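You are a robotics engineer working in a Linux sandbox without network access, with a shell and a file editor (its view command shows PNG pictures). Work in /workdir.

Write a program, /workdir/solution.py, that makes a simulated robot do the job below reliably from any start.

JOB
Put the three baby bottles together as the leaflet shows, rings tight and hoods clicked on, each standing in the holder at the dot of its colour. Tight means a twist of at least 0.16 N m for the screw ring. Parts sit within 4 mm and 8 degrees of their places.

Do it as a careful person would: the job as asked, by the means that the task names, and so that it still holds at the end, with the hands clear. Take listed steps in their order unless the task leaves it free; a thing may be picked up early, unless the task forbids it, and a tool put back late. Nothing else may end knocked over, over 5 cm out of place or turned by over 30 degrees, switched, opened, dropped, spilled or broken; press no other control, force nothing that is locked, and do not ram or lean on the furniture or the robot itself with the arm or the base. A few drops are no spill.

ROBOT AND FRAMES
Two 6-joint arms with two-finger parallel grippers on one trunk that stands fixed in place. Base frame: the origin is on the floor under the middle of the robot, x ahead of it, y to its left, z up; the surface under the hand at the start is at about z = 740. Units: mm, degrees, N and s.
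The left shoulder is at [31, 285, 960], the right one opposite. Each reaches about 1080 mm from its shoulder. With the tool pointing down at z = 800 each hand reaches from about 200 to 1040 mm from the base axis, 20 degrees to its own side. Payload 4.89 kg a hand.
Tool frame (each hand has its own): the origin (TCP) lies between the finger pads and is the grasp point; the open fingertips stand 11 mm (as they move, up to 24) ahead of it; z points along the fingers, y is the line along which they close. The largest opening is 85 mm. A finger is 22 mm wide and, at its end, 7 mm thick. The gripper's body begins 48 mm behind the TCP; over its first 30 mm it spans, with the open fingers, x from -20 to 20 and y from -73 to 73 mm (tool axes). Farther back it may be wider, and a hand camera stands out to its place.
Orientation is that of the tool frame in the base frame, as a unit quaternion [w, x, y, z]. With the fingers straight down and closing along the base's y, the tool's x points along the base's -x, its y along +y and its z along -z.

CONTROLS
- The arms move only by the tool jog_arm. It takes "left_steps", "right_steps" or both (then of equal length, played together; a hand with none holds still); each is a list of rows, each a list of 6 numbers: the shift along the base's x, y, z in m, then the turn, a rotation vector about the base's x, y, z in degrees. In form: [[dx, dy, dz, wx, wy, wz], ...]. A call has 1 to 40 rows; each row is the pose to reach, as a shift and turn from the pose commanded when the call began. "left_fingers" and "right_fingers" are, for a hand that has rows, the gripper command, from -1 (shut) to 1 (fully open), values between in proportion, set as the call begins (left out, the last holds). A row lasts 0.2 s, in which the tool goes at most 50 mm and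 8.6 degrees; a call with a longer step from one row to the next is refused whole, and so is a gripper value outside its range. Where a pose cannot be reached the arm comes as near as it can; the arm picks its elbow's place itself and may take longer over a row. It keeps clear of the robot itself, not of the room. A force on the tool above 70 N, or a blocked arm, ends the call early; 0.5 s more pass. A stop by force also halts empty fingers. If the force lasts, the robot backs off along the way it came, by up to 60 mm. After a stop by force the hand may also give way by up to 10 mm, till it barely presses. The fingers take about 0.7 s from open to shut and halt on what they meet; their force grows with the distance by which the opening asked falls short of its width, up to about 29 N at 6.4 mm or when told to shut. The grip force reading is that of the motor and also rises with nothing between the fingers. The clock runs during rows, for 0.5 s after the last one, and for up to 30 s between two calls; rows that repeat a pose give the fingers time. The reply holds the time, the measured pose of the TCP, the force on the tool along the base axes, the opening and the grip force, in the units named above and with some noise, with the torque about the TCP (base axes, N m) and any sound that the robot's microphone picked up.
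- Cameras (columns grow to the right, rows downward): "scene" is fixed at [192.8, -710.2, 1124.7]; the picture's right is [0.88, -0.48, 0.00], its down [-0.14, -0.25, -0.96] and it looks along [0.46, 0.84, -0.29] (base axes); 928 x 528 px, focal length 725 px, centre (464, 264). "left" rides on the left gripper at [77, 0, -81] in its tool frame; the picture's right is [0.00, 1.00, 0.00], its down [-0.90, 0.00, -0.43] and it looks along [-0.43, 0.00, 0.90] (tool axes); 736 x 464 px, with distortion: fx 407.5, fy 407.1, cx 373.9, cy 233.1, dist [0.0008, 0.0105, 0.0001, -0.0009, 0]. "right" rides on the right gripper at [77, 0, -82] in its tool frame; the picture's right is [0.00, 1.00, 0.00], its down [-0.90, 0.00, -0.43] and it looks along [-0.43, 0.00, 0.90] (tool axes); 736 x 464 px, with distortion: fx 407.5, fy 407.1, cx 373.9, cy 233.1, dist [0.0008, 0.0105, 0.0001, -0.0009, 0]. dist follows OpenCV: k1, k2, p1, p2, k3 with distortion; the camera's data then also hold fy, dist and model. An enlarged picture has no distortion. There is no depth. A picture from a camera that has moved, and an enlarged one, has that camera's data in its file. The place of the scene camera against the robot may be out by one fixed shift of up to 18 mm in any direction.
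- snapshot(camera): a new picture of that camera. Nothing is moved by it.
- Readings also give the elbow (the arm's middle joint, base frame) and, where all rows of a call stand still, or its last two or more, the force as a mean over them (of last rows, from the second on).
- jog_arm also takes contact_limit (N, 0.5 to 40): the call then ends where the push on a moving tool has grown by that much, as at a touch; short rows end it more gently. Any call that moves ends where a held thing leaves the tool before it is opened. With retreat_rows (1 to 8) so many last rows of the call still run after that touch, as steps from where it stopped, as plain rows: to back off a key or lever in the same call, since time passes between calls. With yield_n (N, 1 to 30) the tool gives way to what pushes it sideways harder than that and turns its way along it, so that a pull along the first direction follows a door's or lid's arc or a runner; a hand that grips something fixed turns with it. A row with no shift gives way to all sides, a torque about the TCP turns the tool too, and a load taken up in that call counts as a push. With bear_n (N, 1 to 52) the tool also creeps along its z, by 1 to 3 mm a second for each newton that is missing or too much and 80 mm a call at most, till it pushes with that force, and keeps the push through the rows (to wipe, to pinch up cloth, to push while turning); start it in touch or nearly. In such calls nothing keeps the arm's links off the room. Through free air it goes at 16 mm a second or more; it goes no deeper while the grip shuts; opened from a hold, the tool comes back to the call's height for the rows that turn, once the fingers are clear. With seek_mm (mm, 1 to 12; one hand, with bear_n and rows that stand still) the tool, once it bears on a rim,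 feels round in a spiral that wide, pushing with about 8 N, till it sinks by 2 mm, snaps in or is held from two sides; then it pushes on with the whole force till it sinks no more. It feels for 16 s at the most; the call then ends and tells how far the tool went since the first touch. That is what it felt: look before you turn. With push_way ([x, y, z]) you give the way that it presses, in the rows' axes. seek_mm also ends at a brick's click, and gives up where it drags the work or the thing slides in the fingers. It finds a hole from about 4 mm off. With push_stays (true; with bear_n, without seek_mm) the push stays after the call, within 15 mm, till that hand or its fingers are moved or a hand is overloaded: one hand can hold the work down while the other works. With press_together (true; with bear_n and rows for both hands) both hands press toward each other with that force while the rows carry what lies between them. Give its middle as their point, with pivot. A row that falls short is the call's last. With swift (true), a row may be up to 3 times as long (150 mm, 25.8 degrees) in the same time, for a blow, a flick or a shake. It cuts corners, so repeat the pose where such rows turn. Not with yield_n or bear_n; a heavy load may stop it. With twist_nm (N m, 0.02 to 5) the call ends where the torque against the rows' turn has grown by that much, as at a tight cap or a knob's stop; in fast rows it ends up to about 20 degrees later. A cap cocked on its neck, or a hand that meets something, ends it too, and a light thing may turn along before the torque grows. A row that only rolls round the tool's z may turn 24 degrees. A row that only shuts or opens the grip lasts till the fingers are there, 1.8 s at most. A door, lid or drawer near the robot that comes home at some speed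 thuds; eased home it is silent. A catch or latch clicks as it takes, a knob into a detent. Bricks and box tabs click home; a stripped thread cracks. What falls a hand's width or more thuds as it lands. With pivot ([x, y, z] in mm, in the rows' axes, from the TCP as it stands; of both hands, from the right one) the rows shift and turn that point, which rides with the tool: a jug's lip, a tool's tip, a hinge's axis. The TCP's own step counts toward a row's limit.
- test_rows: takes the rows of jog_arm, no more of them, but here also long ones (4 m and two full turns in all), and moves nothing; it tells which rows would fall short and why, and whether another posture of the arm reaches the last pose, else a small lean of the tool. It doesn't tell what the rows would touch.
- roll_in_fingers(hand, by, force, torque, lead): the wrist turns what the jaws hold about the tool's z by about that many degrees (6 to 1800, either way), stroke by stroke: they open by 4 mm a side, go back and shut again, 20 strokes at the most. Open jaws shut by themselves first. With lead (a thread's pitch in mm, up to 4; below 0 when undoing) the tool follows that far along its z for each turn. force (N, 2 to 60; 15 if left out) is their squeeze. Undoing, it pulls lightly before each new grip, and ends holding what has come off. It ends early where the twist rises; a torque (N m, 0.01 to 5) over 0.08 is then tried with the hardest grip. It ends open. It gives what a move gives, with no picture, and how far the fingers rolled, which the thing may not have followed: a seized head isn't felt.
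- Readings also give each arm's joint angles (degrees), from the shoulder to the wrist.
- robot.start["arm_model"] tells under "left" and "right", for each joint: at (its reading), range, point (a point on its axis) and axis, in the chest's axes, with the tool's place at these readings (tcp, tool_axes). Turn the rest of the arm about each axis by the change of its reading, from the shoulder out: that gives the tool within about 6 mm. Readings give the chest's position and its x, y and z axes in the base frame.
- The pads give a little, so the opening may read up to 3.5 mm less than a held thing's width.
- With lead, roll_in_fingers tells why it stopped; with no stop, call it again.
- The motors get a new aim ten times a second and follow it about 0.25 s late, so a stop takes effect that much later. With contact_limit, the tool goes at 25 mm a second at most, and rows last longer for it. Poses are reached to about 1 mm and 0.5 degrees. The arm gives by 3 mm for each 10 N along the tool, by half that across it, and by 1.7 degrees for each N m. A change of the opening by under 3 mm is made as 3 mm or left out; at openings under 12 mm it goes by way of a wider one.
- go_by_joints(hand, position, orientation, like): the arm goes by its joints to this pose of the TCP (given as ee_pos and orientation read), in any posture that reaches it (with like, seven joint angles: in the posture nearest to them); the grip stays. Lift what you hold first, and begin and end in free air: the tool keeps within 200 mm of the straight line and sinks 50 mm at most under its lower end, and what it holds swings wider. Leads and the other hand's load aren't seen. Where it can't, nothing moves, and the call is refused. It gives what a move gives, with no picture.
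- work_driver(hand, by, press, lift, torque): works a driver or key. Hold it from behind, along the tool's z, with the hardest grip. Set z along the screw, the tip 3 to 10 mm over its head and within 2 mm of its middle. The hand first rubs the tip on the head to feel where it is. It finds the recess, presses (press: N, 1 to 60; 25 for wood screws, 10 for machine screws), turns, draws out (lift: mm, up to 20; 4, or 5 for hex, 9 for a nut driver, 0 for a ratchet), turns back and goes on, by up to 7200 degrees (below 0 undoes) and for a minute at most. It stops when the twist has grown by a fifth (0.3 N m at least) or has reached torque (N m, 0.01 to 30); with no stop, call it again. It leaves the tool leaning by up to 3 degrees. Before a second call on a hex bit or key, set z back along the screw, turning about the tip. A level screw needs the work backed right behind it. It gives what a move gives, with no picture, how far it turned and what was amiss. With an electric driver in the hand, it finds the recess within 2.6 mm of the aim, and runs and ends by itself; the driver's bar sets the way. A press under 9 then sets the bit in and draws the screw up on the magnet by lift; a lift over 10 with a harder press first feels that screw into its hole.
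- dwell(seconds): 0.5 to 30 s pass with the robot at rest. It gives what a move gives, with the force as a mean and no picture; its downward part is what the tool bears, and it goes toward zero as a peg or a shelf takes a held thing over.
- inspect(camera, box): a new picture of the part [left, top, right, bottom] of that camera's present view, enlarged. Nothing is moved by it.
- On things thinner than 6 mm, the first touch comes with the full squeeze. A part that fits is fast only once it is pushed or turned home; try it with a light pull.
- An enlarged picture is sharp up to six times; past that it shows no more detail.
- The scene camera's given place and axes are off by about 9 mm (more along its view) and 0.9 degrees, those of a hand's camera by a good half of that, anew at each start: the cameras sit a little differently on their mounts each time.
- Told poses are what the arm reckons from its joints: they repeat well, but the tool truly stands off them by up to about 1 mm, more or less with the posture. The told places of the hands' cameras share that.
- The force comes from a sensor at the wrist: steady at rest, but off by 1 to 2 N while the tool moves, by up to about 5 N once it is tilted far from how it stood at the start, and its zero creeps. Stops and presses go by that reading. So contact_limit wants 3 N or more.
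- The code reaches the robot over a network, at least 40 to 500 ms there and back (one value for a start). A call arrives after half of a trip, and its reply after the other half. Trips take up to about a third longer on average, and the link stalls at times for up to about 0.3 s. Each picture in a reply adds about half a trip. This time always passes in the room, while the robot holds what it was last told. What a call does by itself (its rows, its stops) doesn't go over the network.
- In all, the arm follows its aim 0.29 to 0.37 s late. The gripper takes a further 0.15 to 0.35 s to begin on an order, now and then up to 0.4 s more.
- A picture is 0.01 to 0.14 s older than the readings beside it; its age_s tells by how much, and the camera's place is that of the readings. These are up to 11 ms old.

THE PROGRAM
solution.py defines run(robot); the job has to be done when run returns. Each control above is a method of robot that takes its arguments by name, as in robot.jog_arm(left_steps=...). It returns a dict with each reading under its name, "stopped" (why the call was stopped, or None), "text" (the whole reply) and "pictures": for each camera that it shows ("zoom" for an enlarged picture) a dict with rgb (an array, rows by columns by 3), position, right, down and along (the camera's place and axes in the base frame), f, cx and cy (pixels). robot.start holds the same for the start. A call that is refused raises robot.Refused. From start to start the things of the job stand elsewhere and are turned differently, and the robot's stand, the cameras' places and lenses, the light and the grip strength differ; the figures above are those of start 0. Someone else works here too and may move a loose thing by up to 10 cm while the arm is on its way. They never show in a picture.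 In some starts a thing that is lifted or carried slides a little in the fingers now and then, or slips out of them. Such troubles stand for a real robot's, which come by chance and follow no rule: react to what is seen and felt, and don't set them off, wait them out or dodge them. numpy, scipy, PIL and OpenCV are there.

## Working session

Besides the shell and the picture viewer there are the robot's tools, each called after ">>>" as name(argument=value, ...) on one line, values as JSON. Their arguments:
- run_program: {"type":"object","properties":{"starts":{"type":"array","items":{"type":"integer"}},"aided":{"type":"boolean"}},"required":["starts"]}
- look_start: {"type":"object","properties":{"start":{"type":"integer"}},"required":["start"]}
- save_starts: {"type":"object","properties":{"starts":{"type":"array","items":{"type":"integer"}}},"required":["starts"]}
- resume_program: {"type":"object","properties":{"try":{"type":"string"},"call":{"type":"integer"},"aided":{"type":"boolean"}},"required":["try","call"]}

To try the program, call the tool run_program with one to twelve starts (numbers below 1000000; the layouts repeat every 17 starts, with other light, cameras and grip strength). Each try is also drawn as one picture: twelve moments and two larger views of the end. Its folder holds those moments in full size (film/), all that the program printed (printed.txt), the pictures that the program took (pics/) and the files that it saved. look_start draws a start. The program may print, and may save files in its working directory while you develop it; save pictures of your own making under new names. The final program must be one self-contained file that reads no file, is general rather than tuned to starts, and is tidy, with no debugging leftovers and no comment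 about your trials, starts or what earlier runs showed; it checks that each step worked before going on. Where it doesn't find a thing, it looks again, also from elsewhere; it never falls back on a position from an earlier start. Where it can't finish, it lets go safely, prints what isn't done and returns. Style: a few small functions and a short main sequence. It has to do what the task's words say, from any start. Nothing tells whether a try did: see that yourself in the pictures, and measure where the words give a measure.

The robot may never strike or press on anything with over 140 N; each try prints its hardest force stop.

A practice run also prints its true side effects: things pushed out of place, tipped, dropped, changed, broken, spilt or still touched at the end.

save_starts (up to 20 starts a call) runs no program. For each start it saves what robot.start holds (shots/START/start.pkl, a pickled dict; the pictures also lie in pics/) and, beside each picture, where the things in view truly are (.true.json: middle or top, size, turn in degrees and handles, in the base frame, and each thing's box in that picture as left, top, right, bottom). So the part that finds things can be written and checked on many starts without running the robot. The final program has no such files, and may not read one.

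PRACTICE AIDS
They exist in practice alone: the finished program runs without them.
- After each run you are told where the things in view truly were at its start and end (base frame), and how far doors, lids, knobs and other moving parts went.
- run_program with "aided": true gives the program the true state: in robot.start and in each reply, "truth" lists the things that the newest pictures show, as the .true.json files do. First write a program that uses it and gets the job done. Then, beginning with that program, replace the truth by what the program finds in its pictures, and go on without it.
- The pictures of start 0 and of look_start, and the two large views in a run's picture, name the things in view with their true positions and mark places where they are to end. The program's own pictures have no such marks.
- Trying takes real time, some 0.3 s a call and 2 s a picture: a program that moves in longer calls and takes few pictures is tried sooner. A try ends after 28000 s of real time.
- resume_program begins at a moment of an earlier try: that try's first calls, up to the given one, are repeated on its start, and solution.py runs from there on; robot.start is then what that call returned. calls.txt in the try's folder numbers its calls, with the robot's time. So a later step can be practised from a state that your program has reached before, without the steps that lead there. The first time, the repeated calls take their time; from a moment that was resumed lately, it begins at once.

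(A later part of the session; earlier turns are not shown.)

```bash
cd /workdir; cat dev/p6_job.py
```

```text
# ---------------------------------------------------------------- looking round

# Places to look from: so far ahead and to the left of the holder, and pitched so far.
OVERVIEW = [(-170, -400, 0), (-100, -400, 20), (-100, -130, 20), (-170, -130, 0),
            (-170, 90, 0), (-100, 90, 20), (-100, 360, 20), (-170, 360, 0)]
FURTHER = [(-270, 520, 0), (0, 520, 10), (0, 220, 0), (-270, 200, -10),
           (-270, -200, -10), (0, -220, 0), (0, -520, 10), (-270, -520, 0)]
# Looks at the holder's dots: azimuth, slant, distance and pitch.
FAR_LOOKS = [(-90, 16, 300, 16), (-45, 28, 390, 28), (0, 8, 300, 8), (0, 38, 320, 33), (45, 12, 400, 14),
             (90, 30, 310, 28)]
NEAR_LOOKS = [(-40, 14, 190, 14), (0, 12, 160, 12), (0, 20, 220, 20), (40, 14, 190, 14)]


def overview_pose(x, y, pitch):
    return Pose(np.array([x, y, 1085.0]), turn(heading(90), -pitch) @ DOWN)


def search_holder(cell):
    """Look from one place after another until the holder's dots are seen."""
    for x, y in itertools.product((570, 660, 480), (30, -110, 200, 340, -250)):
        with suppress(NoWay):
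            holder = find_holder(cell.view_from("left" if y > 100 else "right", overview_pose(x, y, 0)))
            if holder:
                return holder
    raise Trouble("the holder was not found")


def calibrate(cell, hand, looks, within):
    """Find how a hand's camera truly sits, and its white, from views of the holder's dots."""
    arm, holder, whites = cell.use(hand), cell.room.holder, []
    for azimuth, *view_from in looks:
        pose = look_pose(holder.dot, holder.back + 180 + azimuth, *view_from)
        if arm.clearance([pose]) > 15:
            arm.travel(pose)
            view = arm.view()
            for dot in dots_near(holder, view, within):
                arm.sightings.append((view, dot.colour, view.project(dot.place)))
                whites.append(dot.white)
    if len(arm.sightings) < 7:
        raise Trouble(f"the {hand} camera saw too little of the holder's dots")
    arm.mount, cell.room.holder = solve_mount(arm.sightings, holder)
    arm.white = arm.white + np.median(whites or [0], axis=0)


def sight_holder(room, view):
    """Bring the holder's place up to date from a picture that shows at least one of its dots."""
    dots = dots_near(room.holder, view, 10)
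    if not dots:
        raise Trouble("the holder is not where it was")
    room.holder = room.holder.through(dots)


def look_poses(room, hand, part):
    """Two easy poses that see the part unhidden and from well apart."""
    options = []
    for azimuth, slant in itertools.product(range(0, 360, 20), (38, 22)):
        pose = look_pose(part.middle, azimuth, slant, 225 + 1.3 * part.size)
        arm, sight = posture(hand, pose), unit(pose.position + pose.rotation @ CAMERA - part.middle)
        if arm and clearance(room, hand, [pose], 85) > 15:
            free = room.distance(part.middle + np.outer(np.arange(30, 200, 12), sight), without=(part,)).min()
            options.append((pose, sight, 2.5 * min(free - part.radius, 0) - arm[2]))
    pairs = [(min(angle_between(a[1], b[1]), 62) + a[2] + b[2], a[0], b[0])
             for a, b in itertools.combinations(options, 2)]
    return max(pairs, key=lambda pair: pair[0], default=(-np.inf,))


def examine(cell, part):
    """The exact pose of a part from two close looks."""
    room = cell.room
    looks = {hand: look_poses(room, hand, part) for hand in HANDS}
    hand = max(HANDS, key=lambda hand: looks[hand][0] + 12 * (hand == nearer_first(part)[0]))
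    if len(looks[hand]) < 3:
        raise Trouble(f"the {part} cannot be looked at")
    views = []
    for pose in looks[hand][1:]:
        views.append(cell.view_from(hand, pose, part))
        for other in room.loose + room.fitted(without=room.under(part)):
            if (other.middle - part.middle) @ views[-1].axes[2] < -15:
                views[-1].block(other.surface())
    seen = study(part, views)
    if seen.score < 0.4 or snugness(seen, views) < 0.25:
        raise Trouble(f"the {part} is not where it was")
    level = min((TABLE_Z, MAT_Z), key=lambda z: abs(z - seen.foot[2]))
    if seen.tilt < 6 and abs(seen.foot[2] - level) < 4.5 and not room.under(seen):
        seen = replace(seen, foot=np.r_[seen.middle[:2], level], axis=UP)
    room.loose = [seen if other is part else other for other in room.loose]
    return seen


def shift_of(part, view, within, motions=SHIFTS[:2], snug=0.25):
    """By how much one close picture shows a part to be off its expected place; None if it is not so near."""
    tries = [part, fit(part, [view], motions, (6, 4))]
    seen = snuggest([fit(start, [view], motions, (2.5, 1.5, 1, 1), sharp=True) for start in tries], [view], 1)[0]
    shift = seen.foot - part.foot
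    return shift if seen.score > 0.3 and snugness(seen, [view]) > snug and np.linalg.norm(shift) < within else None


def look_at_seat(cell, kind, colour):
    """Whether close looks show this part on its seat. One that lies askew there counts as loose."""
    room, seat = cell.room, cell.room.seat(kind, colour)
    try:
        seen = examine(cell, replace(seat, shows=(seat.shows[0], np.inf)))
    except Trouble:
        return False
    if np.linalg.norm((seen.middle - seat.middle) / [5, 5, 3.5 + PROUD.get(kind, 0)]) < 1 and seen.tilt < 7:
        return True
    room.loose.append(replace(seen, shows=WHOLE))
    return False


def overview(cell, places):
    """Pictures from high over these places, taken by empty hands."""
    middle, views = cell.room.holder.cup_of(cell.room.holder.order[1]), []
    for ahead, left, pitch in places:
        pose = overview_pose(middle[0] + ahead, middle[1] + left, pitch)
        hands = [hand for hand in (HANDS if left > 0 else HANDS[::-1])
                 if not cell.arms[hand].held and clearance(cell.room, hand, [pose], 85) > 20]
        if hands:
            with suppress(NoWay):
                views.append(cell.view_from(hands[0], pose))
    return views


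def find_loose(cell, views):
    """Add the loose parts that these pictures show. One seen but faintly counts only after a close look."""
    room = cell.room
    for view, part in itertools.product(views, room.fitted()):
        view.block(part.surface())
    room.loose = find_parts(views, room.lacking(), room.loose)
    for part in [part for part in room.loose if part.score < 0.58]:
        try:
            examine(cell, part)
        except Trouble:
            room.loose.remove(part)


def check_bottle(cell, colour, top_seen):
    """Bring the list of what is built into one bottle up to date: a part may have fallen onto it, or off it."""
    room, kinds = cell.room, cell.room.built[colour]
    for kind in list(SEATS)[len(kinds):][:1]:
        wanted = kind, OWN_COLOUR.get(kind, colour)
        there = [part for part in room.lying_on(colour) if (part.kind, part.colour) == wanted]
        room.loose = [part for part in room.loose if part not in there]
        if wanted in room.lacking() and look_at_seat(cell, kind, colour):
            kinds.append(kind)
            return
    while kinds and not (top_seen or room.lying_on(colour) or look_at_seat(cell, kinds[-1], colour)):
        room.finished.discard((kinds.pop(), colour))


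def survey(cell):
    """Find the holder, what sits in it and all loose parts; for any not seen, look on the bottles and further off."""
    room, views = cell.room, overview(cell, OVERVIEW)
    room.holder = find_holder_again(room.holder, views[2:] + views[:2]) or search_holder(cell)
    if room.leaflet is None:
        room.map_out(views)
    seen = {colour: kinds and fit(room.seat(kinds[-1], colour), views, SHIFTS, (5, 4, 3)).score > 0.4
            for colour, kinds in room.built.items()}
    room.loose = []
    find_loose(cell, views)
    for colour in COLOURS:
        check_bottle(cell, colour, seen[colour])
    if room.lacking():
        find_loose(cell, views + overview(cell, FURTHER))


# ---------------------------------------------------------------- taking and leaving parts

# A touch further over its place than this is an obstacle, not a part that has slid a little in the fingers.
LEEWAY = {"bottle": 21, "vent": 9, "teat": 13, "ring": 7, "hood": 14}


def take(cell, part, grasp):
    """Pick a part up, after a last look that it is still there."""
    arm = cell.use(grasp.hand)
    arm.travel(grasp.pose.backed(STAND_OFF))
    shift = shift_of(part, arm.view(part), within=4)
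    if shift is None:
        raise Trouble(f"the {part} is not seen where it was")
    arm.fingers(grasp.opening)
    arm.reach(grasp.pose.shifted(shift), near=min(part.height + 6, 60))
    arm.grasp(part, grasp.grip.width)
    held = arm.pose.take(part.moved(shift))
    arm.held, arm.grip = held.moved(held.at(grasp.grip.height) * [0, -1, 0]), grasp.grip
    cell.room.loose.remove(part)
    arm.withdraw()
    return arm


def pose_to_leave(arm, target):
    """The pose, close to the present one in its turn, at which the held part comes to lie as the target does."""
    held, pose = arm.aim.carry(arm.held), arm.aim
    if angle_between(held.axis, target.axis) > 1.5:
        rotation = turn(unit(np.cross(held.axis, target.axis)), angle_between(held.axis, target.axis))
        pose = pose.turned(rotation, held.foot)
    return pose.shifted(target.foot - held.foot)


def put_down(arm, grasp, target):
    """Set the held part down at a free spot."""
    hover = grasp.pose.shifted(60 * UP)
    arm.travel(hover)
    short = arm.approach(pose_to_leave(arm, target), -UP, near=50, beyond=5, touch=3.5)
    if short is not None and short > max(12, LEEWAY[target.kind]):
        arm.slide(hover, step=20)
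        arm.among_things = False
        raise Trouble(f"something is in the way of the {target}")
    arm.room.loose.append(settled(target))
    arm.let_go(grasp.opening)
    return arm.room.loose[-1]


def put_away(cell, arm):
    """Set the held part down at the first spot that proves free, after a look whether the holder has been moved."""
    room, part = cell.room, arm.pose.carry(arm.held)
    room.holder = find_holder_again(room.holder, overview(cell, OVERVIEW[2:6])) or room.holder
    for spot in room.free_spots(part, part.size)[:8]:
        target = resting(part, spot, UP if part.tilt < 15 else part.axis)
        grasp = arm.held and best_grasp(room, arm.hand, target, arm.grip)
        if grasp:
            with suppress(Trouble):
                put_down(arm, grasp, target)


def make_ready(cell, part, suits):
    """Look at a part and move it until it stands upright at a place that suits."""
    for _ in range(5):
        part = examine(cell, part)
        if part.tilt == 0 and suits(part):
            return part
        plan = plan_move(cell.room, part, suits)
        if plan is None:
            raise Trouble(f"no way to take the {part} and stand it up")
        part = put_down(take(cell, part, plan[0]), *plan[1:])
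    raise Trouble(f"the {part} would not stand")


# ---------------------------------------------------------------- the steps of the leaflet

TWIST = 0.22
# How far over its seat the grip on a soft part is eased, and to which opening.
EASING = {"teat": (5.5, 27), "hood": (3, 48.5)}


def sight_seat(arm, kind, colour):
    """Where the held part is to go, from a picture of the holder and of what already sits there."""
    room, view = arm.room, arm.view()
    sight_holder(room, view)
    shift = shift_of(room.seat(room.built[colour][-1], colour), view, within=3) if room.built[colour] else None
    return room.seat(kind, colour).moved(0 if shift is None else shift)


def lower_soft(arm, seat):
    """Squeezed, a soft part is oval. Let it spring back in the fingers just over its seat, then follow it down."""
    goal, (over, opening) = pose_to_leave(arm, seat), EASING[seat.kind]
    short = arm.approach(goal.shifted(over * UP), -UP, near=48 - over, touch=4.5)
    if short is not None:
        if short + over > LEEWAY[seat.kind]:
            raise Trouble(f"the {seat} would not go onto its seat")
        arm.slide(arm.aim.shifted(2 * UP))
    sight_holder(arm.room, arm.view())
    arm.fingers(opening)
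    arm.approach(goal, -UP, near=(arm.aim.position - goal.position)[2], beyond=1, touch=4)


def lower_rigid(arm, seat):
    """Lower the held part until it rests on its seat. Where it catches on a rim, work toward where it sinks deeper."""
    goal, near, least, azimuth = pose_to_leave(arm, seat), 48, np.inf, 0
    for step in 2 * [0] + 5 * [1.6, 1.6, 0.7] + 5 * [3]:
        trial = goal.shifted(step * heading(azimuth))
        short = arm.approach(trial, -UP, near, beyond=4, touch=4.5)
        if short is None:
            raise Trouble(f"the {seat} found nothing to rest on")
        if short < LEEWAY[seat.kind]:
            sight_holder(arm.room, arm.view())
            return
        if short < least - 0.3:
            goal, least = trial, short
        else:
            azimuth += 137
        near = short + 8
        arm.slide(arm.aim.shifted(8 * UP))
    raise Trouble(f"the {seat} would not go onto its seat")


def leave_on_seat(cell, arm, kind, colour, opening):
    """Set the held part on its seat, let go, and see that it stays there."""
    seat, held, cell.sounds = sight_seat(arm, kind, colour), arm.held, ""
    (lower_soft if kind in EASING else lower_rigid)(arm, seat)
    arm.let_go(opening)
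    if shift_of(seat, arm.view(seat), within=3, snug=0.42) is None:
        arm.fingers(0)
        if arm.gap > 10:
            arm.held = held
            raise Trouble(f"the {seat} clings to the fingers")
        if not look_at_seat(cell, kind, colour):
            raise Trouble(f"the {seat} does not sit right")


def choose_part(room, seat):
    """Of the loose parts that fit, one that stands well and near."""
    fitting = [part for part in room.loose if (part.kind, part.colour) == (seat.kind, seat.colour)]
    if not fitting:
        raise Trouble(f"no {seat} is to be seen")
    return min(fitting, key=lambda part: np.linalg.norm((part.foot - seat.foot)[:2]) + 10 * part.tilt)


def fit_part(cell, kind, colour):
    """Fetch a part of this kind and set it on the bottle of this colour, or the bottle into its cup."""
    room = cell.room
    for part in room.lying_on(colour):
        make_ready(cell, part, lambda part: not room.under(part))
    part = make_ready(cell, choose_part(room, room.seat(kind, colour)), lambda part: plan_fitting(room, part, colour))
    pick, leave = plan_fitting(room, part, colour)
    arm = take(cell, part, pick)
    arm.travel(leave.pose.backed(hover_height(kind)))
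    leave_on_seat(cell, arm, kind, colour, leave.opening)
    room.built[colour].append(kind)


def make_room_to_screw(cell, colour):
    """The best plan for screwing this ring, after moving loose parts out of the steadying hand's way."""
    room = cell.room
    for _ in range(6):
        plans = []
        for hold, stroke in plan_screwing(room, colour):
            balls = arm_shape(hold.hand, [hold.pose.backed(back) for back in range(0, 141, 20)], hold.opening)
            if balls is not None:
                blocking = [p for p in room.loose if (p.distance(balls[:, :3]) - balls[:, 3]).min() < 8]
                plans.append((hold.merit - 30 * len(blocking), hold, stroke, balls, blocking))
        if not plans:
            break
        _, hold, stroke, balls, blocking = max(plans, key=lambda plan: plan[0])
        if not blocking:
            return hold, stroke
        make_ready(cell, blocking[0], lambda p: (p.distance(balls[:, :3]) - balls[:, 3]).min() > 25)
    raise Trouble(f"no room to steady the {colour} bottle")


def steady_bottle(cell, colour, hold):
    """Take hold of a bottle in its cup from the side."""
    arm, bottle = cell.use(hold.hand, hold.opening), cell.room.seat("bottle", colour)
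    arm.travel(hold.pose.backed(STAND_OFF))
    shift = shift_of(bottle, arm.view(bottle), within=6, motions=np.pad([hold.pose.rotation[:, 1], UP], ((0, 0), (0, 3))))
    if shift is None:
        raise Trouble(f"the {bottle} is not seen in its cup")
    arm.reach(hold.pose.shifted(shift * [1, 1, 0]), near=45)
    arm.grasp(bottle, hold.grip.width)
    return arm


def stroke_ring(arm, ring, start, step):
    """Grip the ring and turn it clockwise by one stroke; tells the degrees turned and the twist at a stop."""
    arm.slide(start)
    arm.grasp(ring, TOP_GRIPS["ring"].width)
    before, slack, aim = arm.pose, arm.reading("moment")[2], arm.aim
    stopped = arm.jog([aim.turned(turn(UP, -a), aim.position) for a in np.arange(step, STROKE + 1, step)],
                      bear_n=4, twist_nm=TWIST)
    turned = wrap(bearing(before.rotation[:, 0]) - bearing(arm.pose.rotation[:, 0]))
    twist = abs(arm.reading("moment")[2] - slack) if stopped else 0
    arm.fingers(STROKE_OPENING)
    arm.aim = arm.pose
    return turned, twist


def screw_ring(cell, colour):
    """Screw a ring down, while the other hand keeps the bottle from turning, until it twice holds the twist."""
    hold, stroke = make_room_to_screw(cell, colour)
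    steady, ring = steady_bottle(cell, colour, hold), cell.room.seat("ring", colour)
    arm, tight = steady.other, 0
    arm.fingers(85)
    arm.travel(stroke.pose.backed(STAND_OFF))
    shift = shift_of(ring, arm.view(ring), within=6)
    if shift is None:
        raise Trouble(f"the {ring} is not seen on its bottle")
    start = stroke.pose.shifted(shift)
    arm.fingers(stroke.opening)
    arm.reach(start, near=30)
    for _ in range(16):
        turned, twist = stroke_ring(arm, ring, start, 4.5 if tight else 7.5)
        tight = tight + 1 if twist > 0.85 * TWIST and (not tight or turned < 20) else 0
        if tight == 2:
            break
    arm.withdraw()
    arm.travel(REST[arm.hand])
    steady.let_go(hold.opening)
    if tight < 2:
        raise Trouble(f"the {ring} did not come tight")


def press_hood(cell, colour):
    """Press a hood down with shut fingers until it is heard to click."""
    hood = cell.room.seat("hood", colour)
    grasps = filter(None, (seat_grasp(cell.room, hand, "hood", colour) for hand in HANDS))
    grasp = max(grasps, key=lambda g: g.merit + 20 * cell.arms[g.hand].at_work, default=None)
    if grasp is None:
        raise Trouble(f"no way to the {hood}")
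    arm = cell.use(grasp.hand, 0)
    top = Pose(hood.at(hood.height + fingertip(0)), grasp.pose.rotation)
    arm.travel(top.backed(25))
    for force in (28, 38, 48):
        arm.approach(top, -UP, near=10, beyond=4, touch=4)
        arm.jog([arm.aim] * 8, bear_n=force)
        arm.withdraw()
        if "snap" in cell.sounds or "click" in cell.sounds:
            return
    raise Trouble(f"the {hood} did not click")


# ---------------------------------------------------------------- the job

PATIENCE = 9


def clear_hands(cell):
    """Set down what is held, let go, and take both hands out of the way."""
    for arm in sorted(cell.arms.values(), key=lambda arm: -arm.aim.position[2]):
        if arm.held and arm.reading("finger_gap") > 10:
            put_away(cell, arm)
        arm.held = None
        if arm.among_things:
            arm.let_go(min(85, arm.reading("finger_gap") + 14))
        if arm.at_work:
            arm.travel(REST[arm.hand])


def get_ready(cell):
    """Find the holder, set both cameras right by it, and find all the parts."""
    cell.room.holder = search_holder(cell)
    for hand in HANDS[::-1]:
        cell.arms[hand].sightings = []
        calibrate(cell, hand, FAR_LOOKS, within=30)
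    survey(cell)
    for hand in HANDS:
        calibrate(cell, hand, NEAR_LOOKS, within=7)


def do_step(cell, kind, colour):
    """One step of the leaflet on one bottle."""
    if kind not in cell.room.built[colour]:
        fit_part(cell, kind, colour)
    if kind == "ring":
        screw_ring(cell, colour)
    if kind == "hood":
        press_hood(cell, colour)
    cell.room.finished.add((kind, colour))


def open_steps(room):
    return [(kind, colour) for kind in SEATS for colour in COLOURS if (kind, colour) not in room.finished]


def assemble(cell):
    """Work through the leaflet. After any trouble, look round anew; a bottle that keeps giving trouble is left."""
    troubles, in_order = Counter(), True
    while steps := [step for step in open_steps(cell.room) if troubles[step[1]] < PATIENCE]:
        try:
            if in_order:
                do_step(cell, *steps[0])
            else:
                clear_hands(cell)
                survey(cell)
            in_order = True
        except Trouble as trouble:
            print(f"The {steps[0][1]} bottle, at its {steps[0][0]}: {trouble}; looking again.")
            troubles[steps[0][1]] += 1
            in_order = False


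def attempt(action, cell, times):
    for _ in range(times):
        try:
            action(cell)
            return True
        except Trouble as trouble:
            print(f"Trouble: {trouble}.")
    return False


def run(robot):
    cell = Cell(robot)
    if attempt(get_ready, cell, 3):
        assemble(cell)
    attempt(clear_hands, cell, 2)
    undone = [f"{kind} ({colour})" for kind, colour in open_steps(cell.room)]
    print("Not done: " + ", ".join(undone) if undone else "All three bottles are put together.")
```

```bash
cd /workdir; cat dev/p1_vision.py dev/p2_find.py
```

```text
# ---------------------------------------------------------------- pictures

# A tint is a wedge of hues in the plane (log R/G, log B/G), and how far inside it a colour counts in full.
TINTS = {"teal": (150, 215, 0.16), "yellow": (-125, -71, 0.1), "pink": (-15, 44, 0.12),
         "purple": (44, 105, 0.08), "tan": (-84, -58, 0.13), "blue": (95, 160, 0.04), "wood": (-80, -35, 0.06)}
MAP_CORNER, MAP_SIZE = np.array([180, -550]), (1020, 1350)
SHIFTS = np.eye(6)[:3]
ANY_MOTION = np.eye(6)


class View:
    """An undistorted picture with its camera."""

    def __init__(self, picture, tool, mount=np.zeros(6), white=np.zeros(2)):
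        self.tool, self.told = tool, picture
        self.focal = np.array([picture["f"], picture.get("fy", picture["f"])])
        self.centre = np.array([picture["cx"], picture["cy"]])
        rgb = np.ascontiguousarray(picture["rgb"])
        if "dist" in picture:
            matrix = np.vstack([np.c_[np.diag(self.focal), self.centre], [0, 0, 1]])
            rgb = cv2.undistort(rgb, matrix, np.array(picture["dist"], float))
        red, green, blue = cv2.split(np.log(cv2.GaussianBlur(rgb.astype(np.float32), (0, 0), 0.9) + 8))
        self.light = (red + green + blue) / 3
        self.chroma = np.dstack([red - green, blue - green]) - white.astype(np.float32)
        self.open = np.zeros(self.light.shape, np.uint8)
        self.open[3:-3, 3:-3] = 1
        self.remount(mount)

    def remount(self, mount):
        """Correct the told camera by a shift and a turn in the tool's axes."""
        rotation = self.tool[1]
        self.position = self.told["position"] + rotation @ mount[:3]
        self.axes = np.array([self.told[k] for k in ("right", "down", "along")]) @ turn(rotation @ mount[3:], 1).T

    def project(self, points):
        local = (points - self.position) @ self.axes.T
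        return self.centre + self.focal * local[..., :2] / np.maximum(local[..., 2:], 1)

    def grain(self, part):
        """The width of a pixel at the part."""
        return np.linalg.norm(part.middle - self.position) / self.focal[0]

    def on_level(self, pixels, z):
        rays = np.insert((pixels - self.centre) / self.focal, 2, 1, axis=-1) @ self.axes
        return self.position + rays * (z - self.position[2]) / rays[..., 2:]

    def sample(self, image, points):
        """Values of an image at a two-dimensional array of points in the room."""
        return cv2.remap(image, self.project(points).astype(np.float32), None, cv2.INTER_LINEAR)

    def from_above(self, image, z):
        """The image as a map of the level z: one cell a millimetre from MAP_CORNER on, columns along x."""
        camera = np.vstack([np.c_[np.diag(self.focal), self.centre], [0, 0, 1]]) @ self.axes
        mapping = np.c_[camera[:, :2], camera @ ([*MAP_CORNER, z] - self.position)]
        return cv2.warpPerspective(image, mapping, MAP_SIZE, flags=cv2.INTER_LINEAR | cv2.WARP_INVERSE_MAP)

    def sees(self, points):
        return self.sample(self.open, np.reshape(points, (-1, 1, 3)))[:, 0] > 0

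    def block(self, points):
        """Leave out what the convex hull of these points covers."""
        points = points[(points - self.position) @ self.axes[2] > 5]
        if len(points) > 2:
            hull = cv2.convexHull(np.clip(self.project(points), -9999, 9999).astype(np.int32))
            cv2.fillConvexPoly(self.open, hull, 0)

    def block_fingers(self, gap):
        position, rotation = self.tool
        for finger in finger_sections(gap):
            for piece in np.hstack([finger[:-1], finger[1:]]):
                self.block(position + (piece + np.sign(piece - piece.mean(0))) @ rotation.T)


def tint(chroma, name):
    """How much, from 0 to 1, these chroma values are of the named colour."""
    if name == "white":
        return np.clip(2.2 - np.linalg.norm(chroma, axis=-1) / 0.11, 0, 1)
    low, high, full = TINTS[name]
    inside = np.minimum(chroma @ heading(low + 90)[:2], chroma @ heading(high - 90)[:2])
    return np.clip(inside / full, 0, 1)


def blobs(view, mask, least):
    """Middles and areas of the patches of a mask."""
    mask = cv2.morphologyEx(mask.astype(np.uint8) & view.open, cv2.MORPH_OPEN, np.ones((3, 3)))
    _, _, stats, middles = cv2.connectedComponentsWithStats(mask)
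    return [(m, s[4]) for m, s in zip(middles[1:], stats[1:]) if s[4] >= least]


# ---------------------------------------------------------------- fitting outlines to pictures

@lru_cache(None)
def mesh(kind):
    """Corner circles of the outline and the mantles between them: heights, radii, normals and spacing."""
    outline = np.array(OUTLINES[kind], float)
    steps = np.diff(outline, axis=0)
    normals = unit(np.c_[-steps[:, 1], steps[:, 0]])
    angles = np.radians(np.arange(0, 360, 7.5))
    circles = [(i, a) for i in range(1, len(steps)) for a in angles[::2 if outline[i, 1] < 10 else 1]]
    mantles = [(i, f) for i, step in enumerate(steps) if abs(step[0]) > 1.5
               for n in [int(np.ceil(np.hypot(*step) / 3))] for f in (np.arange(n) + 0.5) / n]
    return outline, steps, normals, np.array(circles), np.reshape(mantles, (-1, 2))


def contour(part, eye):
    """Points of the part's visible contour, their outward normals, and whether the background lies behind them."""
    outline, steps, normals, circles, mantles = mesh(part.kind)
    frame = swing(part.axis)
    ex, ey, ez = (eye - part.foot) @ frame
    reach, towards = np.hypot(ex, ey) + 1e-6, np.arctan2(ey, ex)

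    corner, angle = circles[:, 0].astype(int), circles[:, 1]
    h, r = outline[corner].T
    sight = np.c_[ez - h, reach * np.cos(angle) - r]
    below, above = (normals[corner - 1] * sight).sum(1) > 0, (normals[corner] * sight).sum(1) > 0
    painted = (part.kind == "bottle") & (corner == 3) & above
    keep = (below != above) | painted
    outward = np.where(painted[:, None], [1, 0], normals[corner - 1] + normals[corner])
    rows = [np.c_[h, r, angle, outward, 0 * h, 0 * h, 0 * h + 1, painted][keep]]

    piece = mantles[:, 0].astype(int)
    h, r = (outline[piece] + mantles[:, 1:] * steps[piece]).T
    cosine = (r - normals[piece, 0] * (ez - h) / normals[piece, 1]) / reach
    for side in (-1, 1):
        angle = side * np.arccos(np.clip(cosine, -1, 1))
        rows.append(np.c_[h, r, angle, normals[piece], steps[piece], 0 * h, 0 * h][abs(cosine) < 1])

    h, r, angle, out_h, out_r, run_h, run_r, run_round, painted = np.vstack(rows).T[:, :, None]
    spoke = np.c_[np.cos(angle + towards), np.sin(angle + towards), 0 * angle] @ frame.T
    points = part.foot + h * part.axis + r * spoke
    rays = unit(points - eye)
    normal = unit(np.cross(run_h * part.axis + run_r * spoke + run_round * np.cross(part.axis, spoke), rays))
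    normal *= np.sign((normal * (out_h * part.axis + out_r * spoke)).sum(1, keepdims=True))
    depth = np.linspace(-2, 2, 51) * part.size
    solid = part.distance((points + 1.2 * normal)[:, None] + depth[:, None] * rays[:, None]) <= 0
    painted = painted[:, 0] > 0
    visible = (~solid[:, :25].any(1) | painted) & (h[:, 0] > part.shows[0]) & (h[:, 0] < part.shows[1])
    return points[visible], normal[visible], (~solid.any(1) | painted)[visible]


def cross_sections(part, view, offsets):
    """Colours across the contour: points, normals, outer flags, the part's own tint and the raw channels."""
    points, normals, outer = contour(part, view.position)
    lines = points[:, None] + offsets[:, None] * normals[:, None]
    seen = view.sample(view.open, lines[:, [0, len(offsets) // 2, -1]]).all(1)
    if not seen.any():
        return None
    lines, points = lines[seen], points[seen]
    chroma, light = view.sample(view.chroma, lines), view.sample(view.light, lines)
    own = tint(chroma, part.colour)
    if part.kind == "bottle":
        clear = (points - part.foot) @ part.axis > SLEEVE_TOP + 0.1
        own[clear] = tint(chroma[clear], "white")
    return points, normals[seen], outer[seen], own, np.dstack([chroma, light])


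def edge_offsets(part, view, reach, sharp):
    """Where, along its normal, the picture shows each contour point, and how clearly."""
    offsets = np.linspace(-1.5, 1.5, 37) * reach
    sections = cross_sections(part, view, offsets)
    if sections is None:
        return np.zeros((0, 3)), np.zeros((0, 3)), np.zeros(0), np.zeros(0)
    points, normals, outer, own, channels = sections
    span = np.subtract.outer(np.arange(37), np.arange(6, 31))
    step = np.sign(span) * np.exp(-(span / (2.5 if sharp else 6.0)) ** 2)
    step /= np.abs(step).sum(0) / 2
    strength = np.maximum(-own @ step, 0)
    if sharp:
        change = np.linalg.norm(np.einsum("nsc,st->ntc", channels, step) * [1, 1, 0.6], axis=-1)
        strength = change * (1 + 2 * strength)
    else:
        strength *= outer[:, None]
    best = np.clip((strength * (1 - 0.4 * np.linspace(-1, 1, 25) ** 2)).argmax(1), 1, 23)
    left, peak, right = (strength[np.arange(len(best)), best + k] for k in (-1, 0, 1))
    between = np.clip((left - right) / np.minimum(2 * (left - 2 * peak + right), -1e-6), -1, 1)
    return points, normals, (best - 12 + between) * reach / 12, np.minimum(peak / (0.25 if sharp else 0.6), 1) ** 2


def fit(part, views, motions, reaches, sharp=False):
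    """Move the part, by the given motions (shift, turn) only, until its contour lies on the pictures' edges."""
    motions = np.asarray(motions)
    for reach in reaches:
        found = [edge_offsets(part, view, reach, sharp) for view in views]
        points, normals, offsets, clarity = (np.concatenate(x) for x in zip(*found))
        slopes = np.c_[normals, np.cross(points - part.middle, normals) / part.size] @ motions.T
        change = np.zeros(len(motions))
        for tolerance in (1, 0.5, 0.25, 0.15):
            weights = clarity / (1 + ((offsets - slopes @ change) / (tolerance * reach)) ** 2)
            weighted = slopes.T * weights
            change = np.linalg.solve(weighted @ slopes + 0.05 * np.eye(len(motions)), weighted @ offsets)
        motion = change @ motions
        part = part.moved(motion[:3], turn(np.degrees(motion[3:]), 1 / part.size), part.middle)
    return replace(part, score=agreement(part, views))


def agreement(part, views):
    """The share of the outer contour that has the part's colour within and another one without."""
    hits = total = 0
    for view in views:
        margin = 0.8 + 1.3 * view.grain(part)
        sections = cross_sections(part, view, np.array([-4 - margin, -margin, 0, margin, 1.5 * margin]))
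        if sections is not None:
            own = sections[3][sections[2]]
            hits += np.clip(2 * (own[:, :2] - own[:, 3:].min(1, keepdims=True)), 0, [0.7, 1]).max(1).sum()
            total += len(own)
    return hits / max(total, 30)


# ---------------------------------------------------------------- finding the holder

CUP_PITCH, CUP_DEPTH, DOT_TO_CUP = 86.0, 28.0, 45.0
Dot = namedtuple("Dot", "colour place white")


@dataclass
class Holder:
    """The middle dot, the bearing from the dots to the cups, and the colours in their order along the row."""
    dot: np.ndarray
    back: float
    order: tuple

    def dot_of(self, colour):
        return self.dot + (self.order.index(colour) - 1) * CUP_PITCH * heading(self.back + 90)

    def cup_of(self, colour):
        return self.dot_of(colour) + DOT_TO_CUP * heading(self.back)

    def through(self, dots):
        """The holder moved onto these sightings of one or more of its dots."""
        holder = self
        if len({dot.colour for dot in dots}) > 1:
            first, *_, last = sorted(dots, key=lambda dot: self.order.index(dot.colour))
            holder = replace(self, back=bearing(last.place - first.place) - 90)
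        return replace(holder, dot=holder.dot + np.mean([dot.place - holder.dot_of(dot.colour) for dot in dots], 0))

    def distance(self, points):
        local = (points - self.cup_of(self.order[1])) @ turn(UP, self.back)
        plate = box_distance(local - [-10, 0, -3], [48, 131, 3])
        return np.minimum(plate, box_distance(local, [30, CUP_PITCH + 30, CUP_DEPTH]))


def box_distance(points, half):
    excess = np.abs(points) - half
    return np.linalg.norm(np.maximum(excess, 0), axis=-1) + np.minimum(excess.max(-1), 0)


def find_dots(view):
    """For each colour, the round spots of a dot's size that have more of it than all their surroundings."""
    chroma = view.from_above(view.chroma, PLATE_Z)
    seen = cv2.erode(view.from_above(view.open, PLATE_Z), np.ones((25, 25)), borderValue=0)
    cells = np.dstack(np.meshgrid(np.arange(-12, 13), np.arange(-12, 13)))
    spread = np.linalg.norm(cells, axis=-1)
    rim = abs(spread - 11.5) < 0.5
    found = {colour: [] for colour in COLOURS}
    for colour, hue in zip(COLOURS, (178, -82, 24)):
        amount = (chroma @ heading(hue)[:2]).astype(np.float32)
        around = cv2.dilate(cv2.GaussianBlur(amount, (0, 0), 1.5), rim.astype(np.uint8))
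        contrast = (cv2.GaussianBlur(amount, (0, 0), 4) - around) * seen
        for row, column in np.argwhere((contrast > 0.03) & (contrast == cv2.dilate(contrast, np.ones((15, 15))))):
            patch = chroma[row - 12:row + 13, column - 12:column + 13]
            white = np.median(patch[rim], axis=0)
            own = np.median(patch[spread < 5], axis=0) - white
            share = np.clip(4 * (patch - white) @ own / (own @ own + 1e-9) - 0.9, 0, 1) * (spread < 11.5)
            if abs(wrap(bearing(own) - hue)) > 20 or not 185 < share.sum() < 320 or np.linalg.norm(white) > 0.3:
                continue
            narrow, wide = np.linalg.eigvalsh(np.cov(cells.reshape(-1, 2).T, aweights=share.ravel()))
            if narrow > 0.8 * wide:
                middle = np.average(cells.reshape(-1, 2), 0, share.ravel()) + (column, row)
                found[colour].append(Dot(colour, np.r_[MAP_CORNER + middle, PLATE_Z], white))
    return found


def find_holder(view):
    """The holder, if the picture shows three dots in an even row with the white plate on one side only."""
    for dots in itertools.product(*find_dots(view).values()):
        for a, b, c in itertools.permutations(dots):
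            row = c.place - a.place
            if abs(np.linalg.norm(row) - 2 * CUP_PITCH) > 9 or np.linalg.norm(a.place + row / 2 - b.place) > 3:
                continue
            between = b.place + np.outer([-0.3, -0.25, -0.2, 0.2, 0.25, 0.3], row)
            lines = np.array([between + step * heading(bearing(row) - 90) for step in (0, 18, -22)])
            plate, behind, before = np.dstack([view.sample(view.chroma, lines), view.sample(view.light, lines)])
            like, unlike = (np.median(np.linalg.norm(side - plate, axis=1)) for side in (behind, before))
            if view.sees(lines).all() and unlike > max(0.25, 1.5 * like):
                middle = (a.place + b.place + c.place) / 3
                return Holder(middle, bearing(row) - 90, (a.colour, b.colour, c.colour))
    return None


def dots_near(holder, view, within):
    return [dot for dot in itertools.chain(*find_dots(view).values())
            if np.linalg.norm(dot.place - holder.dot_of(dot.colour)) < within]


def find_holder_again(holder, views):
    """The holder by all its dots, or else near its last place by two of them: a part may lie on the third."""
    for found in filter(None, map(find_holder, views)):
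        return found
    for view in views:
        for a, b in itertools.combinations(dots_near(holder, view, 130), 2):
            found = holder.through([a, b])
            if a.colour != b.colour and np.linalg.norm(a.place - found.dot_of(a.colour)) < 1.5:
                return found
    return None


def solve_mount(sightings, holder):
    """The camera's error on its mount, and the holder, that make all sightings (view, colour, pixel) agree."""
    def placed(x):
        return replace(holder, dot=holder.dot + [x[6], x[7], 0], back=holder.back + x[8])

    def misses(x):
        for view in {view for view, _, _ in sightings}:
            view.remount(x[:6])
        offsets = [view.on_level(pixel, PLATE_Z) - placed(x).dot_of(colour) for view, colour, pixel in sightings]
        return np.r_[np.array(offsets)[:, :2].ravel(), 0.03 * x[:3], 0.3 * x[3:6]]

    x = least_squares(misses, np.zeros(9), loss="soft_l1", f_scale=0.4, x_scale=[5, 5, 5, 1, 1, 1, 5, 5, 1]).x
    return x[:6], placed(x)


# ---------------------------------------------------------------- finding the loose parts

AXES = [-UP] + [unit(heading(a) + rise * UP) for rise in (0, 1.2, -1.2) for a in range(0, 360, 45 if rise == 0 else 90)]


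def candidates(views, colour):
    """Places on the table near which something of this colour shows."""
    spots = []
    for view in views:
        for pixel, area in blobs(view, tint(view.chroma, colour) > 0.6, 60):
            place = view.on_level(pixel, MAT_Z + 15)
            depth = (place - view.position) @ view.axes[2]
            if depth > 0 and area * (depth / view.focal[0]) ** 2 > 200:
                spots.append(place)
    spots = np.reshape(spots, (-1, 3))
    spots = spots[(abs(spots[:, :2] - MAP_CORNER - np.divide(MAP_SIZE, 2)) < np.divide(MAP_SIZE, 2)).all(1)]
    places = []
    while len(spots):
        near = np.linalg.norm(spots[:, None] - spots, axis=-1) < 18
        group = near[near.sum(1).argmax()]
        places.append(spots[group].mean(0))
        spots = spots[~group]
    return [place for place in places if shown(views, place, colour)]


def shown(views, place, colour):
    """Whether at least two pictures, and most of those that see the place, have the colour close to it."""
    around = place + np.array([[heading(a) * r for a in range(0, 360, 30)] for r in (5, 12, 19)])
    votes = [(tint(v.sample(v.chroma, around), colour) > 0.5).mean() > 0.1 for v in views if v.sees(place)[0]]
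    return sum(votes) >= max(2, 0.6 * len(votes))


def laid(kind, colour, place, axis):
    """A part that rests with this axis so that its coloured bulk is over the place."""
    part = Part(kind, colour, place, axis)
    part = part.moved(-axis * min(part.height, SLEEVE_TOP) / 2)
    return part.moved(UP * (MAT_Z - 3 - part.surface()[:, 2].min()))


def best_pose(kind, colour, place, views, axes):
    """The best fitting pose of such a part on the table near the place, starting from each of the axes."""
    views = [view for view in views if view.sees(place)[0]]
    tries = [fit(laid(kind, colour, place, axis), views, SHIFTS[:2], (14, 8)) for axis in axes]
    tries = [fit(part, views, ANY_MOTION, (7, 5, 4, 3)) for part in sorted(tries, key=lambda p: -p.score)[:4]]
    tries = [part for part in tries if TABLE_Z - 9 < part.surface()[:, 2].min() < MAT_Z + 40]
    return max(tries, key=lambda p: p.score, default=Part(kind, colour, place))


def find_parts(views, wanted, known=()):
    """The known parts and as many of the wanted (kind, colour) pairs as the pictures show besides."""
    wanted, found = list(wanted), list(known)
    places = {colour: candidates(views, colour) for colour in {colour for _, colour in wanted}}
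    for axes, least in (([UP], 0.72), ([UP] + AXES, 0.45)):
        fits = [best_pose(kind, colour, place, views, axes) for kind, colour in sorted(set(wanted))
                for place in places[colour] if all(part.distance(place) > 6 for part in found)]
        for part in sorted(fits, key=lambda p: -p.score):
            apart = all(other.distance(part.surface()).min() > -4 and
                        np.linalg.norm(other.middle - part.middle) > 15 for other in found)
            if part.score > least and apart and (part.kind, part.colour) in wanted:
                wanted.remove((part.kind, part.colour))
                found.append(fit(part, views, ANY_MOTION, (4, 3, 3, 2, 2), sharp=True))
    return found


def snugness(part, views):
    """The share of the contour that lies right on a clear edge."""
    reach = max(1.5, 5 * views[0].grain(part))
    _, _, offsets, clarity = (np.concatenate(x) for x in zip(*(edge_offsets(part, v, reach, True) for v in views)))
    return (clarity * np.exp(-(3 * offsets / reach) ** 2)).sum() / max(len(offsets), 40)


def cone(axis, leans):
    """Directions round an axis, about 15 degrees apart, at each of these angles to it."""
    return [swing(axis) @ turn(heading(a), lean) @ UP
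            for lean in leans for a in np.linspace(0, 360, max(1, int(lean / 2.6)), endpoint=False)]


def snuggest(parts, views, count):
    return sorted(parts, key=lambda part: -snugness(part, views) - 0.3 * part.score)[:count]


def close_fit(part, views, axes):
    """The snuggest pose of the part, starting from each of these axes."""
    bulk = 10 if part.kind == "teat" else part.height / 2
    tries = [replace(part, foot=part.at(bulk) - bulk * axis, axis=axis, shows=part.shows if axis[2] > 0.8 else WHOLE)
             for axis in axes]
    tries = [fit(fit(p, views, SHIFTS, (6, 4)), views, SHIFTS, (3, 2), sharp=True) for p in tries]
    tries = [fit(p, views, ANY_MOTION, (3, 2, 2, 1.5), sharp=True) for p in snuggest(tries, views, 5)]
    return fit(snuggest(tries, views, 1)[0], views, ANY_MOTION, (1.5, 1, 1, 1), sharp=True)


def study(part, views):
    """The exact pose, from close-up pictures, of a part that is roughly known."""
    part = fit(part, views, SHIFTS[:2], (12, 8))
    axes = cone(UP if part.tilt < 40 else part.axis, (0, 15, 30) if part.kind == "teat" else (0, 18)) + [part.axis]
    if part.kind in ("ring", "vent", "hood"):
        axes += [-UP] if part.tilt < 40 else [-axis for axis in axes]
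    seen = close_fit(part, views, axes)
    if seen.score < 0.78 or snugness(seen, views) < 0.38:
        seen = snuggest([seen, close_fit(part, views, cone(UP, (0, 45, LYING[part.kind])) + [-UP])], views, 1)[0]
    return seen
```

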